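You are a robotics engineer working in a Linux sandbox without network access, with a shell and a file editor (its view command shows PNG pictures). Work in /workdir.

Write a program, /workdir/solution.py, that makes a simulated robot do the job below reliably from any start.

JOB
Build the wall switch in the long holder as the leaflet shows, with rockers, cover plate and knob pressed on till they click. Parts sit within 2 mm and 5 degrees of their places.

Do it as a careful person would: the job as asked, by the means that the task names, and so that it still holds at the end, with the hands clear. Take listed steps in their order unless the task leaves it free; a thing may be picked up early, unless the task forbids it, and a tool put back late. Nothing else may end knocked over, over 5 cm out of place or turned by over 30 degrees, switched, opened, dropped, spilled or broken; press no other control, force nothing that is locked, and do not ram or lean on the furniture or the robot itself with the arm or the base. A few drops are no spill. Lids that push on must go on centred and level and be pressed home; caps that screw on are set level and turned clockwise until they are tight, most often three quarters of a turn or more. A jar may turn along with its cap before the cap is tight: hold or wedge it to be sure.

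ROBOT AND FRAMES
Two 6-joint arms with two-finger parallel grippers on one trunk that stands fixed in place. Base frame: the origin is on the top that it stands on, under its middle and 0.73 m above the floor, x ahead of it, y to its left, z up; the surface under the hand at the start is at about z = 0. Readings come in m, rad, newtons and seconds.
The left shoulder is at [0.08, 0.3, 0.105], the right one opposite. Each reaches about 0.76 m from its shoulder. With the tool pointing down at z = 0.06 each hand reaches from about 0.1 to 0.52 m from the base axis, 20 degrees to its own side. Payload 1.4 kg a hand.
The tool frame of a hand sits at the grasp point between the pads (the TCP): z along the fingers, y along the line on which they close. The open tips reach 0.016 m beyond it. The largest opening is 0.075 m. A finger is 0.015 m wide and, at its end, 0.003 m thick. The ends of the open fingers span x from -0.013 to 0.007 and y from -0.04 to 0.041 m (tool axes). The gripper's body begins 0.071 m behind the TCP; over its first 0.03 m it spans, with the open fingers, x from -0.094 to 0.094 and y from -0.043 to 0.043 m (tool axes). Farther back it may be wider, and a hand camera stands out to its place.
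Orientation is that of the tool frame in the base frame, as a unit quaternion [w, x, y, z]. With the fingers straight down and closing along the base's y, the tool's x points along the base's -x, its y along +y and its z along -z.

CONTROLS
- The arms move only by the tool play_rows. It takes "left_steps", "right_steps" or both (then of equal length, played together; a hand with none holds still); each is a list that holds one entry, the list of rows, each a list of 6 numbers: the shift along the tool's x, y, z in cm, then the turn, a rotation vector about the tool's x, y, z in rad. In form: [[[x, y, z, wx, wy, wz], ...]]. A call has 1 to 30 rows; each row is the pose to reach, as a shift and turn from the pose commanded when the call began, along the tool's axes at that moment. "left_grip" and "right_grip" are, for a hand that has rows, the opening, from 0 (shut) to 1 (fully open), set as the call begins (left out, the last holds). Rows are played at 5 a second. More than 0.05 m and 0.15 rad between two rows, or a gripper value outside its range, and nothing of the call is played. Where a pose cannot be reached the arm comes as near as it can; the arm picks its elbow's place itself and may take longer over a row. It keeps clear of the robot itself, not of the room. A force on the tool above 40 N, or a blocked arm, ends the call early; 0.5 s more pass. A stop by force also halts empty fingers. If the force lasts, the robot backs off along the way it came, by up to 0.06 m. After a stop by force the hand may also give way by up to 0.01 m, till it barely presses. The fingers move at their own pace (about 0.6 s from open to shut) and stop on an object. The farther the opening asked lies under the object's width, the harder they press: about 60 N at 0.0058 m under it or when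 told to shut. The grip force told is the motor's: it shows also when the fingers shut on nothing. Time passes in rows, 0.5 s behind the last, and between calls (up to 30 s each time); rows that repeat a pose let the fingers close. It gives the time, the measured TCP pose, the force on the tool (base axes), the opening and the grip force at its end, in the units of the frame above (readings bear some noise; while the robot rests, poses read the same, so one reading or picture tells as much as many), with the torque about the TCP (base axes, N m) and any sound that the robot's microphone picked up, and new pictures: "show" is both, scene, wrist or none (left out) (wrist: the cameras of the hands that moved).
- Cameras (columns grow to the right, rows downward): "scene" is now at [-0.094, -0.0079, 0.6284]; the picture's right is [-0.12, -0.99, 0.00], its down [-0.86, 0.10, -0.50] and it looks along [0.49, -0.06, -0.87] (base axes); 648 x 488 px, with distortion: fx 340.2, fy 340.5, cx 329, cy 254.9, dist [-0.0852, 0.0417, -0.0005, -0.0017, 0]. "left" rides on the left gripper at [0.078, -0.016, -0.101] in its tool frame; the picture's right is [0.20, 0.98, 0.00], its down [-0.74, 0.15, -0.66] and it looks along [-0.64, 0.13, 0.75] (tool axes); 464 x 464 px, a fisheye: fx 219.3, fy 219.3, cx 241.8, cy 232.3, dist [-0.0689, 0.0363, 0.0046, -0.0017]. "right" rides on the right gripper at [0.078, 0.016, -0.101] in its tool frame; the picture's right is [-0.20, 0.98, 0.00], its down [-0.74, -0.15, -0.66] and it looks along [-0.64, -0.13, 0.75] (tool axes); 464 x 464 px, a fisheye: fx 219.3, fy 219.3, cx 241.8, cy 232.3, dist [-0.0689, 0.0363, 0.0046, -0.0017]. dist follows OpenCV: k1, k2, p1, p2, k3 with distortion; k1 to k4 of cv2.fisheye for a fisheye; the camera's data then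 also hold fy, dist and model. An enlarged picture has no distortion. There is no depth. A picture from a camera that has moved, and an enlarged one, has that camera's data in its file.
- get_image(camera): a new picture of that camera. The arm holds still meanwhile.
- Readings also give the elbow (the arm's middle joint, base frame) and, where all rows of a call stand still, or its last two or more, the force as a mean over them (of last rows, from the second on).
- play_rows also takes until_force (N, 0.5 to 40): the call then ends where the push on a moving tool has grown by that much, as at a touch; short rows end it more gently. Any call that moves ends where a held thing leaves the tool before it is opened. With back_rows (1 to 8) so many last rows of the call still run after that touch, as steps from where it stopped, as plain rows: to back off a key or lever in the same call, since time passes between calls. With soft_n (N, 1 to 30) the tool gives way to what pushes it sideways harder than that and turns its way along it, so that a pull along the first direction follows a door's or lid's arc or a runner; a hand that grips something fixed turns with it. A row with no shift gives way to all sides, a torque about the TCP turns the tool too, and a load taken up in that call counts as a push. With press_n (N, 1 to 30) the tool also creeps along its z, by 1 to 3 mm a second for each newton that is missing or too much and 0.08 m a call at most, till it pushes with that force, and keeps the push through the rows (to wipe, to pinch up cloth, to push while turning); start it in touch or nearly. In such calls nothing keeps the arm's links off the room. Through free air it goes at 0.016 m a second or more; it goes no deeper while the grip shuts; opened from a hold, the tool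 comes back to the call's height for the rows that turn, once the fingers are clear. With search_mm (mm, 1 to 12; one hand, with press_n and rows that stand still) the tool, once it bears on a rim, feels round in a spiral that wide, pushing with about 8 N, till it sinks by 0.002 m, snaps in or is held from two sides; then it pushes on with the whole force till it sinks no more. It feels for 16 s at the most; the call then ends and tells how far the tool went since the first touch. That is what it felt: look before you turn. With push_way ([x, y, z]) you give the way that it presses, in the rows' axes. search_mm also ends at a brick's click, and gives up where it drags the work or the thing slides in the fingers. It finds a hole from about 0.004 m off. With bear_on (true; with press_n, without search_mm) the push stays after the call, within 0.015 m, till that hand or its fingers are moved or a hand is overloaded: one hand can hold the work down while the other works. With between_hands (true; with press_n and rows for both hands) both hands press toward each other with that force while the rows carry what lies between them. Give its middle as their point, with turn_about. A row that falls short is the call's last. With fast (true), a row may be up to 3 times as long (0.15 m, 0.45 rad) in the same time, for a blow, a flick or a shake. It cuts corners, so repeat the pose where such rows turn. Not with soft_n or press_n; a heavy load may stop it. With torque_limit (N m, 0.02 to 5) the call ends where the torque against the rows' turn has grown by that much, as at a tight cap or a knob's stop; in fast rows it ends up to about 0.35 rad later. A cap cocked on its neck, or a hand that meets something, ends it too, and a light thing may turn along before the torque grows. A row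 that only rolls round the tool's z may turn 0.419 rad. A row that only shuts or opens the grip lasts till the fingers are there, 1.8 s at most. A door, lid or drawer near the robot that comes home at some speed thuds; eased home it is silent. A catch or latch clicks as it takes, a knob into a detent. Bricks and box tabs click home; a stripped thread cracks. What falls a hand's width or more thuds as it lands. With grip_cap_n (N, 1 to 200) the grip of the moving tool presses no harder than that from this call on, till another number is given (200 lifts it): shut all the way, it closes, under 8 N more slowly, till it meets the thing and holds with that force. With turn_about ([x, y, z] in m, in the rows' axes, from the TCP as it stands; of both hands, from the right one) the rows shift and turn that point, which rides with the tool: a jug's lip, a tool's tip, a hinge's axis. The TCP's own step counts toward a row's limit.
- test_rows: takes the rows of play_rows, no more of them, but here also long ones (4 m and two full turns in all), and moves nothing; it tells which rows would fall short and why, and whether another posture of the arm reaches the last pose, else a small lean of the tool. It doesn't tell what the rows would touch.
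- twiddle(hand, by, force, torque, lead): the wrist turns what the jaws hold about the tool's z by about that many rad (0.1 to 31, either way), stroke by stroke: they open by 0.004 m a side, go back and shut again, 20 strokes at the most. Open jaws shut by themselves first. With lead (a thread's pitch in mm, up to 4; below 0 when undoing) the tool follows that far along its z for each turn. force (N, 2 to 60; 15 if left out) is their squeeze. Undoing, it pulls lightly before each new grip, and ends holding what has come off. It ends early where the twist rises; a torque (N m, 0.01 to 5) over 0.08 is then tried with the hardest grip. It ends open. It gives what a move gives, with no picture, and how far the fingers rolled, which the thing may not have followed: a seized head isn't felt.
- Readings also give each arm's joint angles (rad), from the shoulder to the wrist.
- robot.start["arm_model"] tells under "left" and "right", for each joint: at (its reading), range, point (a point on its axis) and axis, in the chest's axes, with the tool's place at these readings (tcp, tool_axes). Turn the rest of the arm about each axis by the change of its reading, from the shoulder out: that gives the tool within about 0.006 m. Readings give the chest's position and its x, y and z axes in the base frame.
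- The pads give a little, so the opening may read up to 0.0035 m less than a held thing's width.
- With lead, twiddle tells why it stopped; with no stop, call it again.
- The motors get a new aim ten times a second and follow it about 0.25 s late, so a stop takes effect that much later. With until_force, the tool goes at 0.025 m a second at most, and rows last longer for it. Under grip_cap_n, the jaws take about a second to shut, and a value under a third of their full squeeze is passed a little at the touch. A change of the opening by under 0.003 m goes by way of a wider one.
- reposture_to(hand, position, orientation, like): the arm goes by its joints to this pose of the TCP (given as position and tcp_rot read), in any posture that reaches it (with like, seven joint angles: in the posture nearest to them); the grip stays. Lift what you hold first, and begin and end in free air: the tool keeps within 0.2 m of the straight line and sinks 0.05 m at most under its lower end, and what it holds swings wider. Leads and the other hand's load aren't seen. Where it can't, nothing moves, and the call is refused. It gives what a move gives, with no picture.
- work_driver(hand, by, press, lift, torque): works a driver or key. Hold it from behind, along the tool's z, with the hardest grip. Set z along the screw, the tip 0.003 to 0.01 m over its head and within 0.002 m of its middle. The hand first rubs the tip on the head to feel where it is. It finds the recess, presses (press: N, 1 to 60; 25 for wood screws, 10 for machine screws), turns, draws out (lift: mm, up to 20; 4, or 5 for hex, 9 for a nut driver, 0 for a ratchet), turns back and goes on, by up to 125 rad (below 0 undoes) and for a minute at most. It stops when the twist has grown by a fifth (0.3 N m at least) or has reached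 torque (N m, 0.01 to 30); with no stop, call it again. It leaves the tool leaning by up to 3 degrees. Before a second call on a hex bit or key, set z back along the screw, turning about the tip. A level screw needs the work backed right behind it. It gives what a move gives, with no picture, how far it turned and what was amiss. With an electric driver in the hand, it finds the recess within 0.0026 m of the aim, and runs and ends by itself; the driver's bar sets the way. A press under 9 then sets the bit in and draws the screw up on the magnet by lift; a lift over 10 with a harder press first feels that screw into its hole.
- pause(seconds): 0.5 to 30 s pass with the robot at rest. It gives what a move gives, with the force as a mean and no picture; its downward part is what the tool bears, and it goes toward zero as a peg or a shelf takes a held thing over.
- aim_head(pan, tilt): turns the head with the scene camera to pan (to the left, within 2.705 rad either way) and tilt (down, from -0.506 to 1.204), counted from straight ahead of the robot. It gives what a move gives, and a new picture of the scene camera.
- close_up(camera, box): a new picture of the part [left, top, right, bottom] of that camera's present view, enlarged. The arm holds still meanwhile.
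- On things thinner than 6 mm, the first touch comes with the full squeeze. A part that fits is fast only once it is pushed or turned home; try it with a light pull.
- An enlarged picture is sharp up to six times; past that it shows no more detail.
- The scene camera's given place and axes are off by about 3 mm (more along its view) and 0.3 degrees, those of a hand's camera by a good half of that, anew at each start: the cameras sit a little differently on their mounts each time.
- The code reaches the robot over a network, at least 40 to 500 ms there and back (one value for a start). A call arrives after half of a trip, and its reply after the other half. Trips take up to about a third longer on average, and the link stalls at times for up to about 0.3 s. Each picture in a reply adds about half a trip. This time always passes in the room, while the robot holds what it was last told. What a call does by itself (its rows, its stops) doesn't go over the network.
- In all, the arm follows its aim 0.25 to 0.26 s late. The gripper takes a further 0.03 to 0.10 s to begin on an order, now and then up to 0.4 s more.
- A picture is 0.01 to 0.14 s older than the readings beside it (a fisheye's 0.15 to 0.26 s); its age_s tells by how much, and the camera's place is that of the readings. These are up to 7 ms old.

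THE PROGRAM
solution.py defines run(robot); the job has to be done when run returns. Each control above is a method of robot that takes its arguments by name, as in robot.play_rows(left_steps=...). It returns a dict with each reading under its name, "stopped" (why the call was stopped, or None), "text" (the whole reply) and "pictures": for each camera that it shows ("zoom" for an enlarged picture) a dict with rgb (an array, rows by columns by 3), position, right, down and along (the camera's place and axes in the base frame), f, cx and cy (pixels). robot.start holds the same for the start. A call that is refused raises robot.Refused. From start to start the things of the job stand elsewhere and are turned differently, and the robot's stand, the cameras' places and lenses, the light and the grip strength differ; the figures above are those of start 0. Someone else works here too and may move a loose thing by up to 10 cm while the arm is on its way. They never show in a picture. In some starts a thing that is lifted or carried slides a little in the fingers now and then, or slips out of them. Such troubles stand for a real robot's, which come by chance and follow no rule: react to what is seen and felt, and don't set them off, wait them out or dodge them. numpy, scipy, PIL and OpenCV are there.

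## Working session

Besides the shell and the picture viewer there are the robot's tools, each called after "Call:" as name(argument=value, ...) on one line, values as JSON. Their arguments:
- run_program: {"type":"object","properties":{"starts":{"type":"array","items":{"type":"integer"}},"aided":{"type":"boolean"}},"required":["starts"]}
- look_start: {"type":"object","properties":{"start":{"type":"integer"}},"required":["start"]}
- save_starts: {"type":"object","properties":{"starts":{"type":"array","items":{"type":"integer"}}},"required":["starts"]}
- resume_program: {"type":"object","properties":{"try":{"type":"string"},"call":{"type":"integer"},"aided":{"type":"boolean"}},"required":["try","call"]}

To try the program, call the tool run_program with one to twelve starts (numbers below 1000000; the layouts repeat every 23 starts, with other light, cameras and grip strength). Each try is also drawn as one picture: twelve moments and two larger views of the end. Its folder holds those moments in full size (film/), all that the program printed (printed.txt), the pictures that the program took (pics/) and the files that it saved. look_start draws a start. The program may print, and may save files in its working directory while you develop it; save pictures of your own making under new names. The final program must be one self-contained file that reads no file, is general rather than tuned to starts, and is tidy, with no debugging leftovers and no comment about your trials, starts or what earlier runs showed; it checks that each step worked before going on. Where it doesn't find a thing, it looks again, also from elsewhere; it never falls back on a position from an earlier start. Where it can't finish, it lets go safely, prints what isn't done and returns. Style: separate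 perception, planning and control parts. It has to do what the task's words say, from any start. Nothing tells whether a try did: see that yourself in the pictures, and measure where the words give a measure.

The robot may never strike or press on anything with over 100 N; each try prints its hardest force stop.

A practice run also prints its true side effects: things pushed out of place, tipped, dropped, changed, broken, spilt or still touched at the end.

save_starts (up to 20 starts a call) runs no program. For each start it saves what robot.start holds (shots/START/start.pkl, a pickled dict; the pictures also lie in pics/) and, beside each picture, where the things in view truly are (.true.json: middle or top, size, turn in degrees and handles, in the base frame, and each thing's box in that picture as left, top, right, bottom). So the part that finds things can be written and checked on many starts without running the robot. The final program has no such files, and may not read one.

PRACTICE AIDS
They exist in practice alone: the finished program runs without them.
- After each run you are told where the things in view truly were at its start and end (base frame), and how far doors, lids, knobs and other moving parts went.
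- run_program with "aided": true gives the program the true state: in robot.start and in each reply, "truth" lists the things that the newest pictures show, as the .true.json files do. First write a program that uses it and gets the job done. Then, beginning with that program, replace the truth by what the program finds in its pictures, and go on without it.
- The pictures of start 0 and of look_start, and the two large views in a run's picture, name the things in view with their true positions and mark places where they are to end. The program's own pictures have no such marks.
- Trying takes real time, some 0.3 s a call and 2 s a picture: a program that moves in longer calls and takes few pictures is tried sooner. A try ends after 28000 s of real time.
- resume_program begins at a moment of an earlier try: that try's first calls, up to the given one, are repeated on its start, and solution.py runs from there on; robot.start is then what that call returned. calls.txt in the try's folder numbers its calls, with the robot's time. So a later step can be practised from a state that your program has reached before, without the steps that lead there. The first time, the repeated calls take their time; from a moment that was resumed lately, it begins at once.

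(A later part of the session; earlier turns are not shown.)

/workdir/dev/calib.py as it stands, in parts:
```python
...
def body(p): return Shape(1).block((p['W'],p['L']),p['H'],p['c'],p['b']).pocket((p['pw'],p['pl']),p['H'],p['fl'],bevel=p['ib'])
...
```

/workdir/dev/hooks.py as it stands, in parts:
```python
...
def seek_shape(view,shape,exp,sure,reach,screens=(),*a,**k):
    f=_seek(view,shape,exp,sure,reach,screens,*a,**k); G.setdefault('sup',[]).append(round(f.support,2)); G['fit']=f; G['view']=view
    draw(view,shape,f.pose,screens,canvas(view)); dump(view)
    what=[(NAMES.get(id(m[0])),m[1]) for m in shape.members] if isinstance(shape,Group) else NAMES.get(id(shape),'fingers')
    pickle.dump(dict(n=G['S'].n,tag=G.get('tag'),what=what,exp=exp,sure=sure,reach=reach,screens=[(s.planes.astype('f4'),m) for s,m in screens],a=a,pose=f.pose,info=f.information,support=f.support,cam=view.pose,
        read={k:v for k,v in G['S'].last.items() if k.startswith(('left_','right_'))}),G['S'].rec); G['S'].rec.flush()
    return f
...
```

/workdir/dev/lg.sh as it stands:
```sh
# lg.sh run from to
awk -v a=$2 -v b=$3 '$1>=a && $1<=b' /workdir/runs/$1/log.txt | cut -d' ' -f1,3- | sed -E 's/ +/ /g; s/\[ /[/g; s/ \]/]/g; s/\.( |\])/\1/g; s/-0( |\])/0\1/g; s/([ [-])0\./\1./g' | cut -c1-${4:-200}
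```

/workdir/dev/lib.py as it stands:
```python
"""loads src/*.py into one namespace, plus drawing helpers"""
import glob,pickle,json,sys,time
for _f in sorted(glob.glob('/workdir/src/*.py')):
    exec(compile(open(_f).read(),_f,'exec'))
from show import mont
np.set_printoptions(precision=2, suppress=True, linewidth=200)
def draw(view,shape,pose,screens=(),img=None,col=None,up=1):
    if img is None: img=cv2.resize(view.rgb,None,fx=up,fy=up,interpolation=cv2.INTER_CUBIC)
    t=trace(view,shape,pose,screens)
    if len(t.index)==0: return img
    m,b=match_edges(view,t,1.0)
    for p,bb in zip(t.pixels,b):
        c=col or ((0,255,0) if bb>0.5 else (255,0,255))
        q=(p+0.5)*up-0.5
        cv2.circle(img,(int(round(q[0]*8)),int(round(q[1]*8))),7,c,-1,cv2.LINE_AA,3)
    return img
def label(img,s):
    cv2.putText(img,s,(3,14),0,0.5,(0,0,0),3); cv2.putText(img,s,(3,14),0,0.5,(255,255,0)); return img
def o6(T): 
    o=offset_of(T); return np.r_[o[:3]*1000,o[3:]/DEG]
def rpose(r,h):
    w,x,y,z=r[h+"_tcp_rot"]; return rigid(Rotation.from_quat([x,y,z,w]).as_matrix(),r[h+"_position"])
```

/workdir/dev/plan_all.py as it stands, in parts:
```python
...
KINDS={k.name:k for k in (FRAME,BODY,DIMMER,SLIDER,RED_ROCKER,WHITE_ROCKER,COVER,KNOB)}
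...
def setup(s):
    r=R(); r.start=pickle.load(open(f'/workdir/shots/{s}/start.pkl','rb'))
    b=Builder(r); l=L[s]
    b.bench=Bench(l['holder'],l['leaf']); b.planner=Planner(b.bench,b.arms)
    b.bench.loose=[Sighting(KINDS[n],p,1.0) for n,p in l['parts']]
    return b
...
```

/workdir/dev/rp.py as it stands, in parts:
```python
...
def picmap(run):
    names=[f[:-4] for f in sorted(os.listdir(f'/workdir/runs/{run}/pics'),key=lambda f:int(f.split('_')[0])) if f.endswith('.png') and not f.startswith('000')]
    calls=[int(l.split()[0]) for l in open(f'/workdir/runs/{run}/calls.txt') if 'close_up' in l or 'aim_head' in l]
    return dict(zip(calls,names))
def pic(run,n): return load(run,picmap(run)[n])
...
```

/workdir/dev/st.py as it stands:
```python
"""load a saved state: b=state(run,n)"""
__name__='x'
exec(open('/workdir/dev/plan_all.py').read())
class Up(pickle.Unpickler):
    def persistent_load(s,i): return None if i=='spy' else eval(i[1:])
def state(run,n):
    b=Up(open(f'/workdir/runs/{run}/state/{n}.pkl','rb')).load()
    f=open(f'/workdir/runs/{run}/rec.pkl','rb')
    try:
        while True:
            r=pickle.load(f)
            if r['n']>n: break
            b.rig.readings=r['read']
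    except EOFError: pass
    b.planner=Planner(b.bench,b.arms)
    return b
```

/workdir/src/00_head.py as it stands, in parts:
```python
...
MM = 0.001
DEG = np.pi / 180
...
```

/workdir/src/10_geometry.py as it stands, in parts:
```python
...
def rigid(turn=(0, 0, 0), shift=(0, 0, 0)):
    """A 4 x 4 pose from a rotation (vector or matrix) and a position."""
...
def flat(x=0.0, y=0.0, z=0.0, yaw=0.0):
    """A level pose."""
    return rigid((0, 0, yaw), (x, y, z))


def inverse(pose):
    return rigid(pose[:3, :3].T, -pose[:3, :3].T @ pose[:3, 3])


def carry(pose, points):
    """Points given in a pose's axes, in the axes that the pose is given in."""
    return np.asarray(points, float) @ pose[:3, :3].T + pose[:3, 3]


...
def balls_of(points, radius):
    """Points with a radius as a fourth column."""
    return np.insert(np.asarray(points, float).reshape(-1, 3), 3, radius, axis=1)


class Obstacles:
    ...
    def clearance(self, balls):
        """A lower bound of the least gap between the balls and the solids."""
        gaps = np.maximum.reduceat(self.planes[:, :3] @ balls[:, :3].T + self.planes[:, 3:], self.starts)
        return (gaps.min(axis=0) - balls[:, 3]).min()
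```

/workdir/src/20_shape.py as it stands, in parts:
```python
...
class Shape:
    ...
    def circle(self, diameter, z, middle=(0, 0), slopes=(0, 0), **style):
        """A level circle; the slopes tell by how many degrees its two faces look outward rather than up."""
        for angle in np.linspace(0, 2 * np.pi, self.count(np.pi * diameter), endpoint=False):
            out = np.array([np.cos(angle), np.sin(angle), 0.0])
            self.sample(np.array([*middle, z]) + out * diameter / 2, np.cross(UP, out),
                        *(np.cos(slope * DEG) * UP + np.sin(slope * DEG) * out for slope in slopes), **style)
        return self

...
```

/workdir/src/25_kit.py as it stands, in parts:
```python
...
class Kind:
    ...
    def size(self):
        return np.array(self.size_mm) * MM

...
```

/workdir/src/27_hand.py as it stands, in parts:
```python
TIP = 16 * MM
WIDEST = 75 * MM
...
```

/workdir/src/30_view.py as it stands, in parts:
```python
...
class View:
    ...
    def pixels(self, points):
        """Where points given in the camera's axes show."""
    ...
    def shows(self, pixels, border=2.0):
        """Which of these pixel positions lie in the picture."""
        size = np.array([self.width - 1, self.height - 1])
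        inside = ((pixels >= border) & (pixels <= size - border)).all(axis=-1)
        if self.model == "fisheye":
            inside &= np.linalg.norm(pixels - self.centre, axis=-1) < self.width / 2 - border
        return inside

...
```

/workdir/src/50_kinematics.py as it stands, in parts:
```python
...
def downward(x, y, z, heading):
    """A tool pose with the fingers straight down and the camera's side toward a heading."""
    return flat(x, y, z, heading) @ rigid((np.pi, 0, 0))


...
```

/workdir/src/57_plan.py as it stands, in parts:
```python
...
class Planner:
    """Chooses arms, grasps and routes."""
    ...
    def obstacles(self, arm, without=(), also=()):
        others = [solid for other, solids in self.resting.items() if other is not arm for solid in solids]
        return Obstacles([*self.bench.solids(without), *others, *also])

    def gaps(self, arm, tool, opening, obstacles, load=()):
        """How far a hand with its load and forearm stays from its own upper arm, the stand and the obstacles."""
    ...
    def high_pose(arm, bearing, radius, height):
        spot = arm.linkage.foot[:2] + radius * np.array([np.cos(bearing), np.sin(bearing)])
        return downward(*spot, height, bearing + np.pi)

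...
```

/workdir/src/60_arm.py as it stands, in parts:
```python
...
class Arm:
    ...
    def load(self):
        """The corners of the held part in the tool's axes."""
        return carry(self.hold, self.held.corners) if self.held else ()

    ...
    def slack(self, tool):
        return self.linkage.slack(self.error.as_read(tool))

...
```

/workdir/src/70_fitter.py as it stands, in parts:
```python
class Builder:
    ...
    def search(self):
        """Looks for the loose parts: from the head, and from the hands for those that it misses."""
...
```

```bash
cd /workdir; bash dev/lg.sh 026_start100 26 84 170 | grep -v " find "; grep -n "SETBACK\|LEG\|HEAD\|HUNTED\|SEARCHED" runs/026_start92/log.txt | cut -c1-150 | tail -14; ls runs/026_start100/film runs/026_start100/dbg | tr '\n' ' '
```

```text
26 wake right err [1 -13.3 -.7 -1.1 2.2 1.9] [np.float64(0.93)]
28 SEARCHED 13 missing []
28 == 1 switch frame
28 LEG left frame 114,-74 .98 turn 0 lean 16 cant 0 open 70 cost 2.2 .1s
31 wake left err [-5.2 12.4 2.5 -1.5 1 1.6] [np.float64(0.93)]
33 locate [np.float64(0.95)] miss [10.4 -.1 75.6 .3 -1.7 .2] moved [-1.1 -1.4 0] jump [6 -2.1 1.7 .3 1.2 0]
37 !! SETBACK in locate : the switch frame is not where it was seen [np.float64(0.16)]
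37 LEG right frame 54,-99 .69 turn 180 lean 0 cant 7 open 63 cost 14.9 RELAY [140 -80 30] 5.5s
41 locate [np.float64(0.95)] miss [-17.4 -8.8 67.7 -1 2.9 -.7] moved [2.2 2.3 .4] jump [14.6 -6.8 6.4 .4 2.6 .5]
43 locate [np.float64(0.94)] miss [-2.5 .5 26.3 .5 .4 0] moved [.6 .5 -.2] jump [1.4 .1 -.1 -.4 .2 0]
44 # right hand out of reach, approached as far as the arm can: row 1 (row 1: the arm would meet the robot's body; short by .006 m and .017 rad)
45 locate [np.float64(0.95)] miss [-.6 -.6 14.7 -.4 0 -.1] moved [-.1 1 .2] jump [-.3 .2 -1.1 -.2 0 .1]
46 # right hand out of reach, approached as far as the arm can: row 4 (row 4: the arm would meet the robot's body; short by .003 m and .017 rad)
47 locate [np.float64(0.93)] miss [-2.1 .9 12.3 -1.7 .4 -.1] moved [-.4 -.2 0] jump [1 -.2 1.2 -.1 .3 0]
49 locate [np.float64(0.92)] miss [-1.3 -.6 7.8 -1.2 .3 -.3] moved [.1 -.2 -.2] jump [0 0 .1 0 0 0]
50 # right hand out of reach, approached as far as the arm can: row 7 (row 7: the arm would meet the robot's body; short by .004 m and .017 rad)
51 locate [np.float64(0.93)] miss [-1.6 -.8 7.4 -1.3 -.1 -.4] moved [.1 0 0] jump [0 0 0 0 0 0]
52 # right hand out of reach, approached as far as the arm can: row 4 (row 4: the arm would meet the robot's body; short by .003 m and .017 rad)
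53 locate [np.float64(0.93)] miss [-1.1 -.7 9.7 -1.7 0 -.5] moved [-.1 .7 .3] jump [.1 -.2 .2 0 0 0]
53 !! SETBACK in grab : the fingers did not get round the switch frame []
53 LEG None .5s
69 HEAD SCAN 13 ['plate 143,164 .96', 'frame 55,-98 .94', 'body 332,-290 .99', 'whi 420,-41 .98', 'body 190,19 .98', 'red 377,24 .94', 'whi 493,-286 .92', 'slider 216,-38
69 SEARCHED 13 missing []
69 LEG None .5s
84 HEAD SCAN 13 ['plate 143,164 .96', 'frame 55,-98 .94', 'body 332,-290 .99', 'body 189,19 .99', 'whi 420,-41 .98', 'red 377,24 .97', 'module 261,-239 .92', 'whi 493,-28
84 SEARCHED 13 missing []
84 LEG None .5s
84 !! SETBACK in fill : the switch frame could not be fitted []
84 END real 234 cpu 48
50:61 110.8 LEG left body 204,-78 0.97 turn 0 lean -0 cant 0 open 56 cost 0.0 0.4s
64:84 149.4 LEG left body 235,100 0.94 turn 0 lean -0 cant 0 open 56 cost 0.0 0.2s
77:105 185.3 LEG right body 147,-256 0.99 turn 0 lean -0 cant -7 open 56 cost 7.6 RELAY [220.   0. 150.] 4.7s
85:118 211.7 !! SETBACK in locate : the switch body is not where it was seen [np.float64(0.15)]
86:118 211.7 LEG None 0.0s
101:133 221.4 HEAD SCAN 10 ['plate 360,183 0.99', 'red 320,-248 0.99', 'knob 330,-173 0.99', 'module 404,66 0.96', 'whi 396,-238 0.95', 'whi 209,-341 
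138:178 280.1 SEARCHED 10 missing ['switch body']
139:276 289.0 HUNTED [] truth []
140:276 289.0 LEG None 0.0s
155:290 624.3 HEAD SCAN 10 ['plate 360,183 0.99', 'red 320,-249 0.98', 'knob 330,-173 0.99', 'whi 396,-238 0.95', 'module 404,66 0.95', 'whi 209,-341 
192:335 682.4 SEARCHED 10 missing ['switch body']
193:433 691.1 HUNTED [] truth []
194:433 691.1 LEG None 0.0s
195:433 691.1 !! SETBACK in fill : the switch body could not be fitted []
runs/026_start100/dbg: 002.jpg 004.jpg 005.jpg 006.jpg 007.jpg 010.jpg 011.jpg 012.jpg 013.jpg 014.jpg 015.jpg 016.jpg 017.jpg 018.jpg 019.jpg 020.jpg 021.jpg 022.jpg 023.jpg 024.jpg 026.jpg 028.jpg 031.jpg 033.jpg 035.jpg 037.jpg 041.jpg 043.jpg 045.jpg 047.jpg 049.jpg 051.jpg 053.jpg 055.jpg 056.jpg 057.jpg 058.jpg 059.jpg 060.jpg 061.jpg 062.jpg 063.jpg 064.jpg 065.jpg 066.jpg 067.jpg 068.jpg 069.jpg 070.jpg 071.jpg 072.jpg 073.jpg 074.jpg 075.jpg 076.jpg 077.jpg 078.jpg 079.jpg 080.jpg 081.jpg 082.jpg 083.jpg 084.jpg  runs/026_start100/film: 00_0s.png 01_13s.png 02_19s.png 03_25s.png 04_39s.png 05_54s.png 06_75s.png 07_86s.png 08_96s.png 09_101s.png 10_110s.png 11_122s.png 
```

```bash
cd /workdir; sed -i 's/append(round(f.support,2))/append(round(float(f.support),2))/' dev/hooks.py; ls runs/026_start92/film | tr '\n' ' '; bash dev/lg.sh 026_start92 105 178 130 | grep -v "find \[\]" | grep -v "find \['[^b]" | head -30; python - <<'E'
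import cv2,numpy as np
a=cv2.imread('/workdir/runs/026_start92/film.png'); b=cv2.imread('/workdir/runs/026_start100/film.png'); print(a.shape)
h=a.shape[0]; f=cv2.imread('/workdir/runs/026_start100/film/08_96s.png'); print(f.shape)
cv2.imwrite('/workdir/dev/m.png',np.vstack([a[int(h*.6):],b[int(h*.6):]]))
E
```

```text
00_0s.png 01_42s.png 02_87s.png 03_123s.png 04_174s.png 05_233s.png 06_369s.png 07_515s.png 08_658s.png 09_771s.png 10_905s.png 11_1015s.png 105 CONFIRM switch body [np.float64(0.99), np.float64(0.8)] [.1 -.4 .3 .5 .1 .2] 
105 == 4 switch body
105 LEG right body 147,-256 .99 turn 0 lean 0 cant -7 open 56 cost 7.6 RELAY [220 0 150] 4.7s
109 locate [np.float64(0.94)] miss [4.5 -3.9 77.1 -.5 1.1 .4] moved [-2.7 .6 -.2] jump [-.3 2.3 -1.5 -.8 -1 .3]
118 !! SETBACK in locate : the switch body is not where it was seen [np.float64(0.15)]
118 LEG None .0s
127 find ['body 322,10 .77', 'slider 418,-99 .90', 'slider 203,-165 .74', 'red 320,-248 .98', 'whi 396,-238 .95']
128 find ['body 322,36 .80', 'body 322,10 .77', 'module 404,66 .96']
133 HEAD SCAN 10 ['plate 360,183 .99', 'red 320,-248 .99', 'knob 330,-173 .99', 'module 404,66 .96', 'whi 396,-238 .95', 'whi 209,
153 find ['body 315,28 .74']
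155 find ['body 315,28 .83', 'body 315,2 .78']
158 find ['body 321,29 .74']
161 find ['body 321,29 .84', 'body 321,2 .81']
162 find ['body 321,29 .80', 'body 321,3 .78']
173 find ['body 323,17 .78']
176 find ['body 323,18 .81', 'body 323,45 .74']
177 find ['body 323,18 .82']
178 SEARCHED 10 missing ['switch body']
(1000, 1280, 3)
(400, 640, 3)
```

View /workdir/dev/m.png

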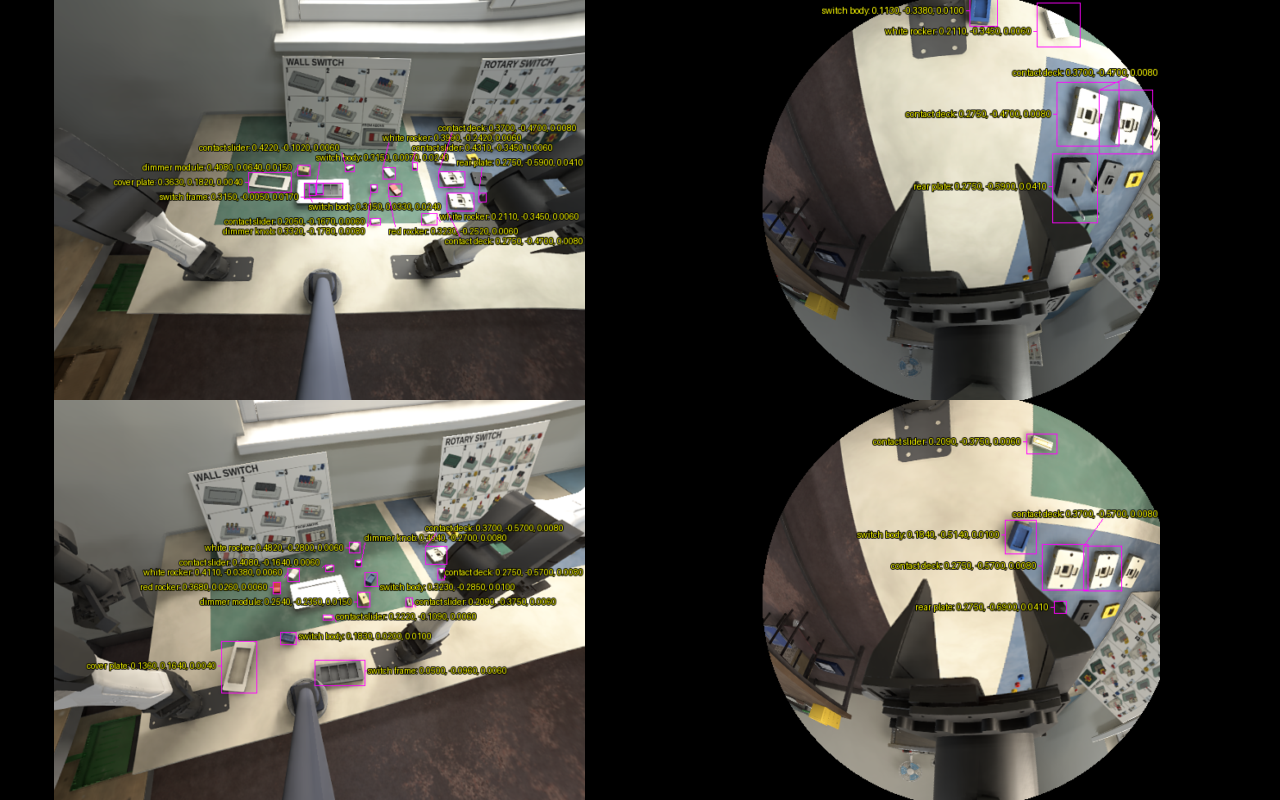

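```bash
cd /workdir; cat dev/t43.py; cat > /tmp/mv.py <<'E'
import glob,re
n=0
for f in sorted(glob.glob('/workdir/runs/0*/log.txt')):
    L=open(f).read().split('\n')
    if not any('== 1 switch' in l for l in L): continue
    n+=1; leg=None; out=[]
    for i,l in enumerate(L):
        m=re.search(r'LEG (\w+) (\S+) (-?\d+),(-?\d+)',l)
        if m: leg=m
        if 'not where it was seen' in l and leg:
            prev=sum('locate' in x for x in L[i-12:i] if x.split() and int(x.split()[0])>=int(leg.string.split()[0]))
            nx=next((re.search(r'LEG (\w+) (\S+) (-?\d+),(-?\d+)',x) for x in L[i:] if 'LEG' in x),None)
            if nx and 30<((int(nx[3])-int(leg[3]))**2+(int(nx[4])-int(leg[4]))**2)**.5<115: out.append(f"{leg[2]} {leg[3]},{leg[4]} d{int(nx[3])-int(leg[3])},{int(nx[4])-int(leg[4])}")
            else: out.append(f"{leg[2]} {leg[3]},{leg[4]} ?")
    if out: print(f.split('/')[3][1:].replace('_start','/'),out[0],end=' | ')
print(n)
E
python /tmp/mv.py
```

```text
"""how often is a part that is moved by up to 10 cm out of every grasp's reach?"""
import sys; __name__='x'
exec(open('/workdir/dev/plan_all.py').read())
rng=np.random.default_rng(int(sys.argv[1])); bad=[]; n=0
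for s in range(23):
    b=setup(s)
    for i,p in enumerate(list(b.bench.loose)):
        home=p.pose
        ob=Obstacles(b.bench.solids([p]))
        for k in range(4):
            for _ in range(20):
                a=rng.uniform(0,2*np.pi); d=rng.uniform(0.03,0.1)
                p.pose=flat(d*np.cos(a),d*np.sin(a))@home@flat(yaw=rng.uniform(-.5,.5))
                fp=[(x,y,.002) for x in np.linspace(-.5,.5,7)*p.kind.size[0] for y in np.linspace(-.5,.5,4)*p.kind.size[1]]
                if ob.clearance(balls_of(carry(p.pose,fp),0))>0.005 and carry(inverse(b.bench.holder),p.pose[:3,3])[1]>-0.33: break
            n+=1
            xy=p.pose[:2,3]; r=min(np.linalg.norm(xy-a.linkage.foot[:2]) for a in b.arms)
            if b.planner.onward(p,Seat(p.kind,b.bench.seats[0],0,20)): continue
            if not b.planner.any_pickups(p):
                keep=b.bench.loose; b.bench.loose=[p]; alone=bool(b.planner.any_pickups(p)); b.bench.loose=keep
                bad.append((s,i,p.pose,alone)); print(s,p.kind.name,(xy*1000).round(),'yaw %.0f r %.0f'%(yaw_of(p.pose)/DEG,r*1000),'hemmed' if alone else '',flush=True)
        p.pose=home
print(len(bad),n); pickle.dump(bad,open(f'/workdir/dev/t43_{sys.argv[1]}.pkl','wb'))
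12/0 body 151,-258 ? | 14/24 frame 183,236 ? | 14/25 frame 105,-117 ? | 14/29 body 342,-117 ? | 14/31 body 168,-528 d57,78 | 14/34 slider 228,-377 d-18,57 | 16/36 whi 357,225 ? | 16/39 red 101,96 d-70,50 | 16/42 body 571,-103 d-59,-85 | 16/43 body 436,-201 ? | 16/45 body 260,-0 d-66,-77 | 16/51 red 368,-198 d89,11 | 18/35 frame 7,-190 ? | 18/39 module 300,35 ? | 18/46 module 411,64 d9,-62 | 18/54 slider 213,-369 ? | 18/56 slider 354,12 d69,-40 | 18/57 body 454,-173 d8,61 | 21/0 module/inv 319,-38 d-8,89 | 21/3 slider 344,-144 d-87,-17 | 21/4 module 314,18 ? | 21/5 body 227,-0 d24,-96 | 21/52 module/side 306,64 ? | 21/6 module 319,58 ? | 22/35 slider 126,-73 ? | 22/4 red 199,58 d-36,-22 | 22/49 body 220,-12 d10,50 | 22/50 body 261,167 d-94,15 | 23/61 body 432,247 ? | 23/62 frame 193,380 ? | 23/63 body 303,-153 d-4,51 | 23/64 module 473,-374 d-76,-26 | 23/66 frame 162,78 ? | 25/84 frame 186,407 d55,-12 | 25/85 plate 196,240 d0,80 | 25/88 whi 328,20 d67,-36 | 25/89 frame 162,81 d-58,59 | 25/90 body 216,-14 d63,42 | 26/100 frame 114,-74 d-60,-25 | 26/103 body 343,-377 d-50,37 | 26/104 frame 11,-191 d-44,60 | 26/92 body 147,-256 ? | 26/98 frame 215,239 d-47,35 | 26/99 whi 408,-328 d-37,55 | 93
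```

```bash
cd /workdir; export OMP_NUM_THREADS=1 OPENBLAS_NUM_THREADS=1; sed -i 's/rng.uniform(0.03,0.1)/rng.uniform(0.05,0.1)/; s/for k in range(4)/for k in range(6)/; s/rng.uniform(-.5,.5))/rng.uniform(-.3,.3))/' dev/t43.py; (python dev/t43.py 1 > /tmp/a.txt & python dev/t43.py 2 > /tmp/b.txt; wait); tail -qn1 /tmp/a.txt /tmp/b.txt; cat > dev/t51.py <<'E'
import sys; __name__='x'
exec(open('/workdir/dev/plan_all.py').read())
bad=sum((pickle.load(open(f'/workdir/dev/t43_{k}.pkl','rb')) for k in (1,2)),[])
def plot(items,path='/workdir/dev/m.png'):
    img=np.full((900,1300,3),255,np.uint8); px=lambda p:(int(650-p[1]*1000),int(750-p[0]*1000))
    for y in (-.3,.3): cv2.rectangle(img,px((.023,y-.104)),px((.097,y+.104)),(0,0,0)); cv2.circle(img,px((.06,y)),37,(0,0,0))
    cv2.circle(img,px((0.005,0)),45,(0,0,0))
    for kind,pose,col in items:
        c=carry(pose,kind.size*np.array([(-.5,-.5,0),(.5,-.5,0),(.5,.5,0),(-.5,.5,0)])); cv2.polylines(img,[np.array([px(p) for p in c])],True,col,1,cv2.LINE_AA)
    cv2.imwrite(path,img)
if sys.argv[-1]=='plot':
    plot([(KINDS[L[s]['parts'][i][0]],p,(0,160,0) if h else (0,0,255)) for s,i,p,h in bad]); print(len(bad),sum(b[3] for b in bad))
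E
python dev/t51.py plot
```

```text
40 1788
32 1788
72 1
```

View /workdir/dev/m.png

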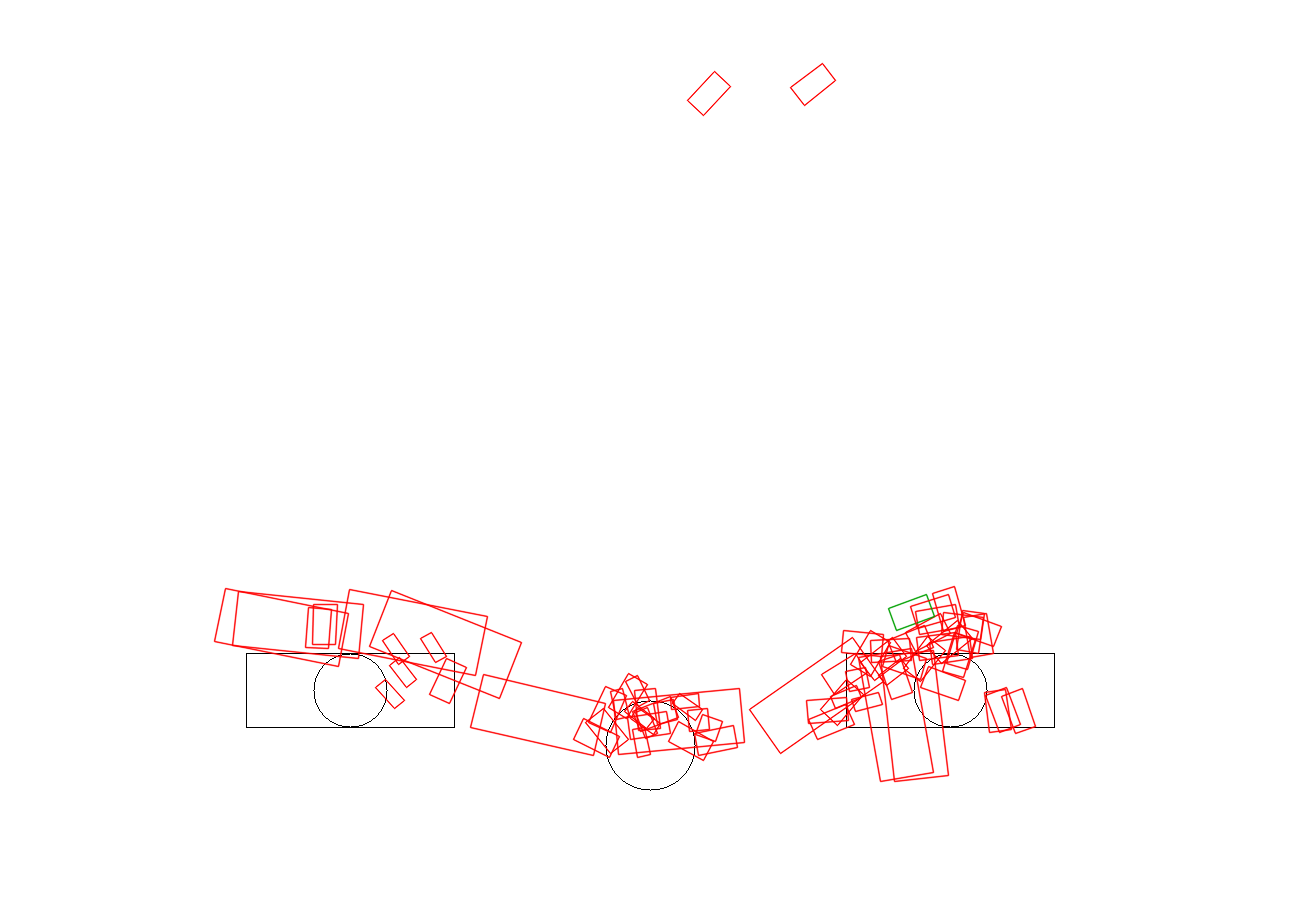

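```bash
cd /workdir; export OMP_NUM_THREADS=1 OPENBLAS_NUM_THREADS=1; grep -h "HEAD SCAN\|HUNTED" runs/023_start62/log.txt | grep -o "frame [^']*" | tr '\n' '|'; echo; grep -h "HEAD SCAN\|HUNTED\| find " runs/018_start54/log.txt | grep -o "slider [0-9]*,-[34][^']*" | sort | uniq | tr '\n' '|' | cut -c1-300; echo; ls runs/023_start62; cat > dev/t52.py <<'E'
exec(open('/workdir/dev/t51.py').read())
b=setup(0); print(b.arms[1].linkage.limits, b.arms[1].linkage.lengths, b.arms[1].linkage.wrist_in_tool)
def touch(b,p,opening=0.0):
    best=(-1,None); ob={a:b.planner.obstacles(a,[p],[Planner.FLOOR]) for a in b.arms}
    k=p.kind; half=k.size[:2]/2-4*MM
    pts=[(x*half[0],y*half[1],k.face_mm*MM) for x in(-1,0,1) for y in (-1,0,1)]
    pts=sorted(pts,key=lambda q:-b.planner.body.clearance(balls_of(carry(p.pose,q),0)))[:2]
    for a in b.arms:
      for q in pts:
        w=carry(p.pose,q)
        for yaw,lean,cant in itertools.product(np.arange(0,360,20),(-30,-15,0,15,30,45,60),(-45,-30,-15,0,15,30,45)):
            t=downward(*w,yaw*DEG)@rigid((cant*DEG,0,0))@rigid((0,-lean*DEG,0))@rigid(shift=(0,0,-TIP))
            if a.linkage.slack(t)<0.08: continue
            g=b.planner.gaps(a,t,opening,ob[a]); m=min(g[0],g[1],g[2]+10*MM)
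            if m>best[0]: best=(m,(a.side,yaw,lean,cant,(g*1000).round()))
    return best
extra=[(0,[i for i,(n,p) in enumerate(L[0]['parts']) if abs(p[1,3]+.259)<.003 and n=='switch body'][0],flat(.113,-.338,0,-5*DEG),0),(8,0,flat(.05,-.096,0,-97*DEG),0)]
items=[]
for s,i,pose,h in extra+bad:
    b=setup(s); p=b.bench.loose[i]; p.pose=pose
    m,info=touch(b,p); items.append((p.kind,pose,(0,160,0) if m>0.012 else (0,160,255) if m>0.003 else (0,0,255)))
    if m>0.003 or len(items)<3: print(s,p.kind.name[-6:],(pose[:2,3]*1000).round(),info,flush=True)
plot(items)
E
python dev/t52.py | sed -E 's/ +/ /g; s/np.int64|array//g'
```

```text
slider 121,-332 0.84|slider 213,-369 0.92|

calls.log
calls.txt
dbg
film
film.png
log.txt
pics
printed.txt
rec.pkl
solution.py
state
[[-2.58 3.02]
 [-1.54 2.06]
 [ 0.03 3.05]
 [-1.54 1.54]
 [ 0.03 3.11]
 [-2.06 2.06]] [0.26 0.25 0.07] [-0.04 -0. -0.17]
0 h body [ 113. -338.] ('right', (240), -15, -45, ([18., 19., 20.]))
8 frame [ 50. -96.] ('left', (200), 0, -15, ([169., 28., 17.]))
0 frame [ 35. 112.] ('left', (180), 0, 0, ([67., 29., 18.]))
0 h body [ 120. -329.] ('left', (80), 45, 30, ([195., 29., 19.]))
3 h body [ 124. -312.] ('left', (80), 45, 30, ([212., 29., 19.]))
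3 h body [ 107. -213.] ('right', (260), -15, -45, ([42., 16., 21.]))
4 module [54. 22.] ('right', (320), 60, -45, ([154., 12., 7.]))
5 slider [103. 217.] ('left', (80), 15, 45, ([27., 14., 9.]))
6 h body [ 28. -182.] ('left', (200), -15, 15, ([210., 26., 23.]))
8 frame [ 29. -29.] ('left', (200), 0, -15, ([171., 27., 17.]))
10 slider [ 53. -196.] ('left', (180), 0, 45, ([209., 9., 15.]))
11 h body [ 9. -41.] ('right', (220), 60, -30, ([54., 3., 6.]))
11 rocker [ 48. -192.] ('left', (180), 0, 30, ([216., 18., 16.]))
11 rocker [ 141. -299.] ('right', (80), 0, 30, ([29., 42., 16.]))
12 frame [ 34. -264.] ('right', (20), 0, -30, ([28., 35., 17.]))
12 slider [ 48. -35.] ('right', (0), 30, 45, ([34., 9., 12.]))
12 module [ 118. -321.] ('left', (160), 0, 45, ([217., 25., 23.]))
16 frame [125. 352.] ('left', (160), 0, 0, ([28., 31., 18.]))
16 frame [122. 368.] ('left', (160), 0, 0, ([40., 33., 18.]))
16 rocker [19. 43.] ('left', (0), 0, -45, ([33., 4., 15.]))
16 rocker [12. 54.] ('left', (0), 0, -30, ([64., 16., 16.]))
17 plate [106. 205.] ('left', (140), 0, 0, ([46., 33., 14.]))
18 h body [ 117. -278.] ('left', (80), 45, 30, ([216., 28., 19.]))
19 slider [46. 30.] ('left', (20), 45, -30, ([68., 5., 9.]))
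19 slider [59. 12.] ('left', (100), -15, 45, ([86., 9., 10.]))
20 rocker [ 130. -287.] ('left', (160), 0, 30, ([198., 33., 16.]))
20 rocker [ 137. -262.] ('left', (160), 0, 30, ([200., 36., 16.]))
20 rocker [ 103. -288.] ('left', (80), 45, 45, ([194., 11., 5.]))
21 rocker [ 108. -300.] ('left', (80), 45, 30, ([212., 21., 9.]))
21 rocker [ 91. -234.] ('right', (260), -15, -45, ([19., 7., 1.]))
22 r knob [ 22. -59.] ('right', (0), 0, 30, ([64., 12., 18.]))
0 h body [ 99. -301.] ('left', (60), 60, 15, ([226., 9., -1.]))
2 frame [ 55. -166.] ('left', (180), 0, 0, ([187., 28., 18.]))
3 h body [ 100. -241.] ('right', (300), 30, -45, ([ 9., 8., 21.]))
3 rocker [ 39. -178.] ('left', (200), -15, 15, ([211., 25., 15.]))
5 slider [101. 254.] ('left', (100), -15, 45, ([12., 12., 14.]))
7 r knob [ 30. -49.] ('right', (340), 45, 30, ([47., 7., 13.]))
9 h body [ 10. -66.] ('right', (0), -15, 30, ([47., 27., 23.]))
11 rocker [ 115. -328.] ('right', (80), 0, 45, ([26., 32., 15.]))
12 frame [ 35. -246.] ('right', (20), 0, -30, ([37., 35., 17.]))
12 h body [ 666. -163.] ('right', (200), 45, -30, ([217., 168., 19.]))
12 module [ 95. -309.] ('left', (80), 45, 30, ([213., 11., 5.]))
12 module [ 91. -274.] ('left', (0), 45, -30, ([192., 7., 1.]))
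12 module [ 103. -312.] ('left', (80), 45, 30, ([207., 17., 13.]))
16 h body [ 69. 202.] ('left', (180), 0, -45, ([58., 5., 23.]))
17 plate [117. 237.] ('right', (180), 0, -15, ([192., 36., 13.]))
18 slider [ 43. -38.] ('right', (340), 45, 30, ([52., 3., 11.]))
19 h body [656. -59.] ('right', (100), 0, -45, ([222., 148., 23.]))
19 rocker [125. 325.] ('left', (80), 0, 45, ([32., 42., 15.]))
19 rocker [122. 332.] ('left', (80), 0, 45, ([28., 39., 15.]))
20 rocker [ 138. -283.] ('left', (160), 0, 30, ([199., 36., 16.]))
20 rocker [ 76. -195.] ('left', (180), 0, 45, ([207., 17., 15.]))
20 rocker [ 106. -260.] ('left', (100), 30, 30, ([201., 17., 13.]))
20 rocker [41. 42.] ('left', (0), 30, -45, ([38., 12., 12.]))
21 rocker [ 97. -220.] ('right', (280), 15, -45, ([27., 15., 14.]))
```

View /workdir/dev/m.png

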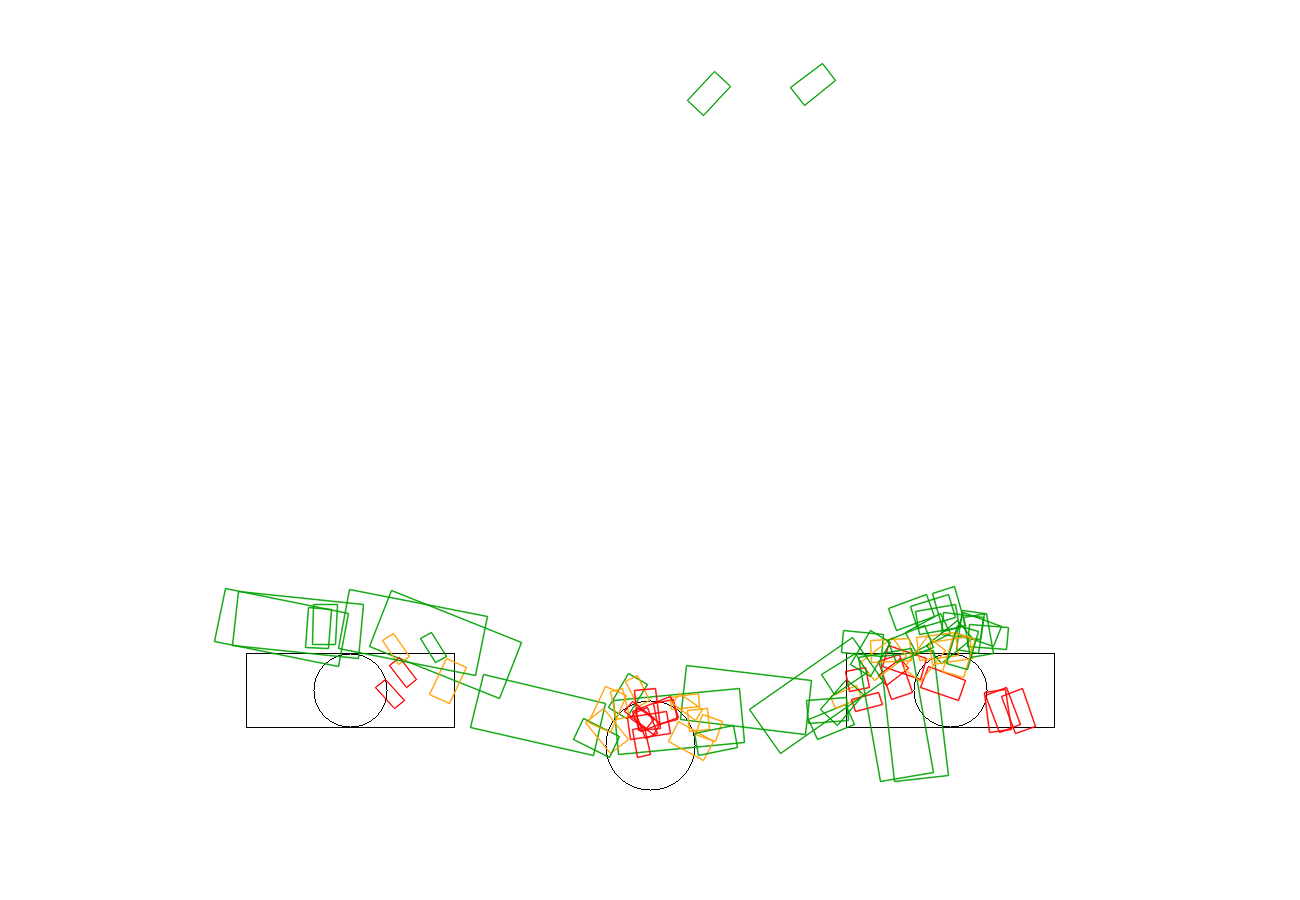

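```bash
cd /workdir; export OMP_NUM_THREADS=1 OPENBLAS_NUM_THREADS=1; cat > dev/t53.py <<'E'
exec(open('/workdir/dev/rp.py').read())
run='026_start92'; ims=[]; P=flat(.113,-.338,0,-5*DEG)
for n in range(110,179):
    if n in picmap(run):
        v=pic(run,n); q=carry(inverse(v.pose),P[:3,3]); px=v.pixels(q)
        if q[2]>0 and v.shows(px) and v.pose[2,3]<.4:
            im=v.rgb.copy(); cv2.circle(im,tuple(px.astype(int)),35,(255,255,0)); ims.append(label(cv2.resize(im,(400,400)),f'{n} {(v.pose[:3,3]*1000).round()}'))
print(len(ims)); ims=ims[:7]; a=cv2.imread('/workdir/runs/023_start62/film.png')[600:,100:500,::-1]; ims.append(a)
cv2.imwrite('dev/m.png',np.vstack([np.hstack(ims[k:k+4]) for k in (0,4)])[...,::-1])
E
python dev/t53.py; grep "LEG\|SETB" runs/023_start62/log.txt | cut -c1-150 | head -8;  grep "LEG\|SETB\|HEAD" runs/023_start62/log.txt | cut -c1-350 | tail -3
```

```text
9
41 49.0 LEG left frame 193,380 0.96 turn 180 lean -0 cant 0 open 70 cost 0.0 0.1s
45 59.1 !! SETBACK in locate : the switch frame is not where it was seen [0.68]
45 59.1 LEG left frame 198,361 0.92 turn 180 lean -0 cant 0 open 70 cost 0.0 0.1s
82 105.9 LEG right body 380,-184 0.96 turn 90 lean -0 cant 0 open 38 cost 3.5 RELAY [240.   0.  60.] 9.7s
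102 155.9 LEG left body 240,2 1.00 turn 0 lean -0 cant 0 open 56 cost 0.0 0.2s
124 204.1 LEG right body 96,-35 0.90 turn 90 lean -12 cant 0 open 38 cost 5.0 RELAY [240.   0.  30.] 7.0s
140 239.8 LEG left body 239,0 1.00 turn 0 lean -0 cant 0 open 56 cost 0.0 0.2s
164 291.4 LEG left body 141,221 0.97 turn 93 lean -12 cant 13 open 38 cost 7.5 RELAY [240.   0. 150.] 3.9s
205 327.2 HEAD SCAN 10 ['body 53,251 0.94', 'whi 179,154 0.93', 'module 218,-124 0.93', 'slider 280,352 0.90', 'red 97,94 0.85', 'whi 269,-189 0.83', 'slider 281,61 0.80', 'knob 427,51 0.78', 'slider 277,334 0.78', 'plate 305,500 0.86'] missing []
205 327.2 LEG None 0.8s
205 327.2 !! SETBACK in fill : the switch body could not be fitted []
```

View /workdir/dev/m.png

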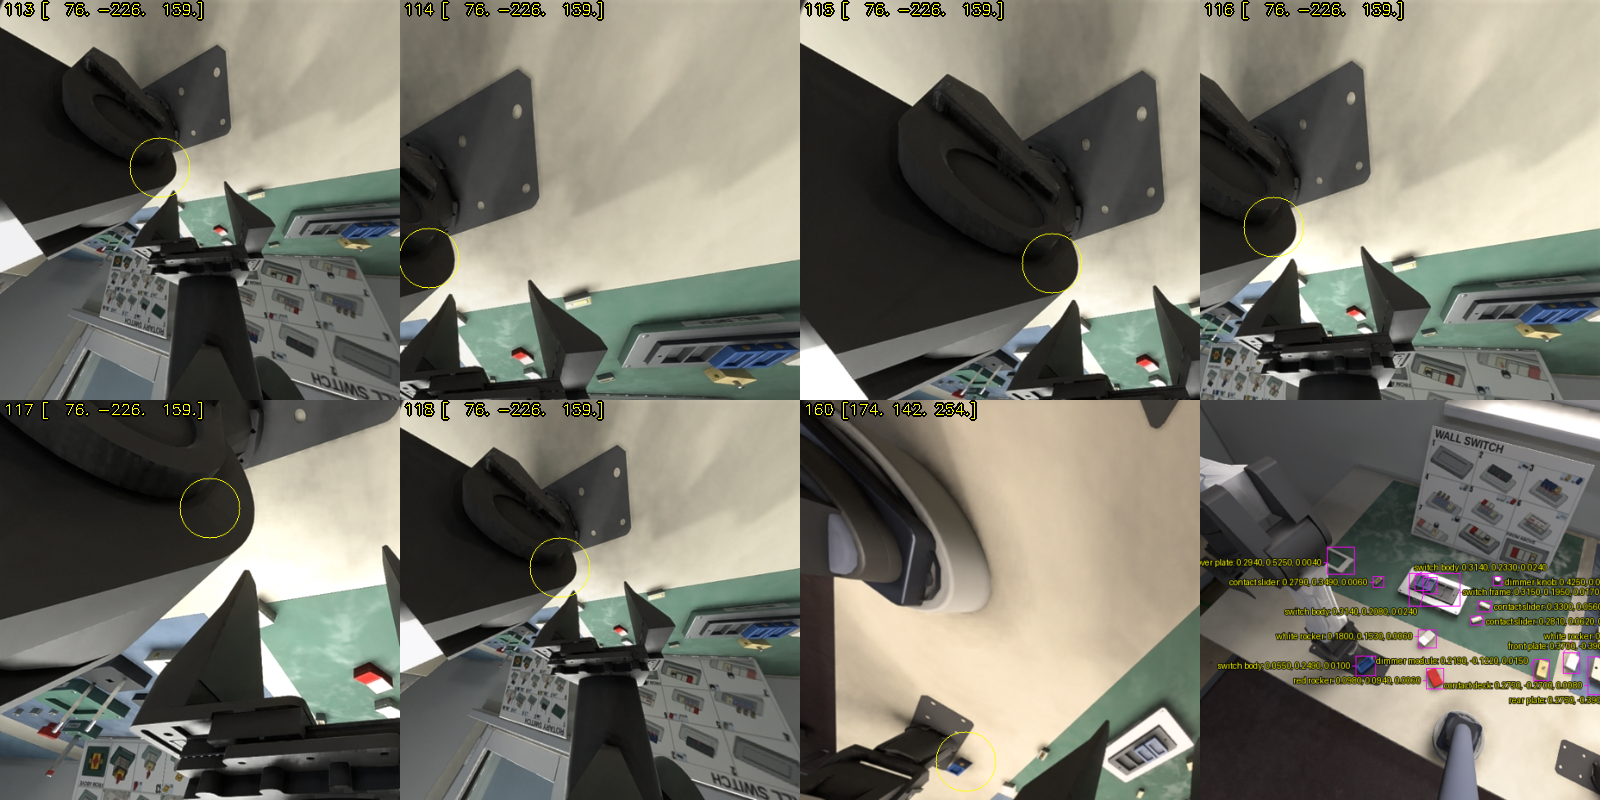

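```bash
cd /workdir; export OMP_NUM_THREADS=1 OPENBLAS_NUM_THREADS=1; ls runs/026_start92/state runs/023_start62/state runs/018_start54/state runs/026_start100/state | tr '\n' ' '; cat > dev/t54.py <<'E'
exec(open('/workdir/dev/st.py').read())
b=state('026_start92',118); a=b.arms[1]; ob=b.planner.obstacles(a)
for h in (0.07,0.11,0.15):
    print(h,[(r,round(a.slack(t:=b.planner.high_pose(a,0,r,h)),2),(b.planner.gaps(a,t,WIDEST,ob)[:2]*1000).round().tolist()) for r in (0.11,0.13,0.15,0.17,0.2)])
print(a.linkage.points, a.linkage.shoulder)
E
python dev/t54.py | sed 's/np.float64//g'
```

```text
runs/018_start54/state: 160.pkl 179.pkl 188.pkl 207.pkl 228.pkl 244.pkl 258.pkl 272.pkl 28.pkl 286.pkl 300.pkl 314.pkl 328.pkl 342.pkl 356.pkl 370.pkl 384.pkl 398.pkl 412.pkl 426.pkl 58.pkl 75.pkl 94.pkl  runs/023_start62/state: 102.pkl 124.pkl 140.pkl 164.pkl 170.pkl 205.pkl 41.pkl 45.pkl 82.pkl  runs/026_start100/state: 28.pkl 37.pkl 53.pkl 84.pkl  runs/026_start92/state: 105.pkl 118.pkl 40.pkl 433.pkl 61.pkl 84.pkl 0.07 [(0.11, (0.31), [-24.0, 65.0]), (0.13, (0.35), [-12.0, 83.0]), (0.15, (0.37), [0.0, 89.0]), (0.17, (0.39), [14.0, 89.0]), (0.2, (0.41), [34.0, 89.0])]
0.11 [(0.11, (0.15), [-7.0, 66.0]), (0.13, (0.18), [3.0, 86.0]), (0.15, (0.21), [13.0, 105.0]), (0.17, (0.23), [24.0, 123.0]), (0.2, (0.24), [40.0, 129.0])]
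0.15 [(0.11, (-0.0), [8.0, 66.0]), (0.13, (0.03), [16.0, 86.0]), (0.15, (0.05), [23.0, 106.0]), (0.17, (0.07), [32.0, 126.0]), (0.2, (0.09), [44.0, 153.0])]
[[ 0.06 -0.3   0.06]
 [ 0.08 -0.3   0.11]
 [ 0.19 -0.3   0.34]
 [ 0.44 -0.3   0.37]
 [ 0.51 -0.3   0.3 ]
 [ 0.44 -0.3   0.26]] [0.02 0.11]
```

```bash
cd /workdir; cat > /tmp/c.py <<'E'
import glob,re
out=[]
for f in sorted(glob.glob('/workdir/runs/02[2-6]*/log.txt')):
    L=open(f).read().split('\n')
    for i,l in enumerate(L):
        m=re.search(r'LEG (\w+) (\S+) (-?\d+),(-?\d+).* cost ([\d.]+)',l)
        if m and float(m[5])>7:
            nx=next(x for x in L[i:] if ' got ' in x or 'SETBACK' in x)
            out.append((float(m[5]),f"{m[2]}@{m[3]},{m[4]}",'ok' if ' got ' in nx else nx.split(':')[-1][-34:-3]))
for o in sorted(out): print(*o,end=' | ')
E
python /tmp/c.py
```

```text
7.1 slider@151,272 ok | 7.2 body@151,-258 ok | 7.2 frame@7,-189 ok | 7.3 slider@149,267 ok | 7.4 frame@6,-190 ok | 7.4 whi@605,-275 ok | 7.5 body@141,221 dy is not where it was seen [0. | 7.5 body@560,-104 ok | 7.5 module@144,-256 ok | 7.5 slider@171,-282 ok | 7.6 body@147,-256 ere it was seen [np.float64(0.1 | 7.7 body@564,-103 ok | 8.1 body@144,217 ok | 8.1 body@145,221 ok | 8.2 frame@168,274 ok | 8.3 module@140,-253 ok | 8.3 whi@620,-284 ok | 8.4 frame@11,-191 ere it was seen [np.float64(0.0 | 8.4 module@140,-251 ok | 8.8 module@70,-438 ok | 9.3 body@598,-206 ok | 9.4 body@598,-208 ok | 9.5 body@525,-73 ok | 9.8 body@605,-209 ok | 10.2 body@37,-166  it has no room there | 10.4 body@533,-70 ok | 10.5 body@35,-166 ok | 11.6 body@32,-171  it has no room there | 11.7 body@31,-169  it has no room there | 11.8 body@32,-170  it has no room there | 12.0 slider@132,-352 ok | 12.2 body@33,-171 ok | 12.4 body@35,-172  it has no room there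 | 12.8 body@34,-172 ok | 13.2 slider@131,-348 ok | 14.9 frame@54,-99  not get round the switch frame | 
```

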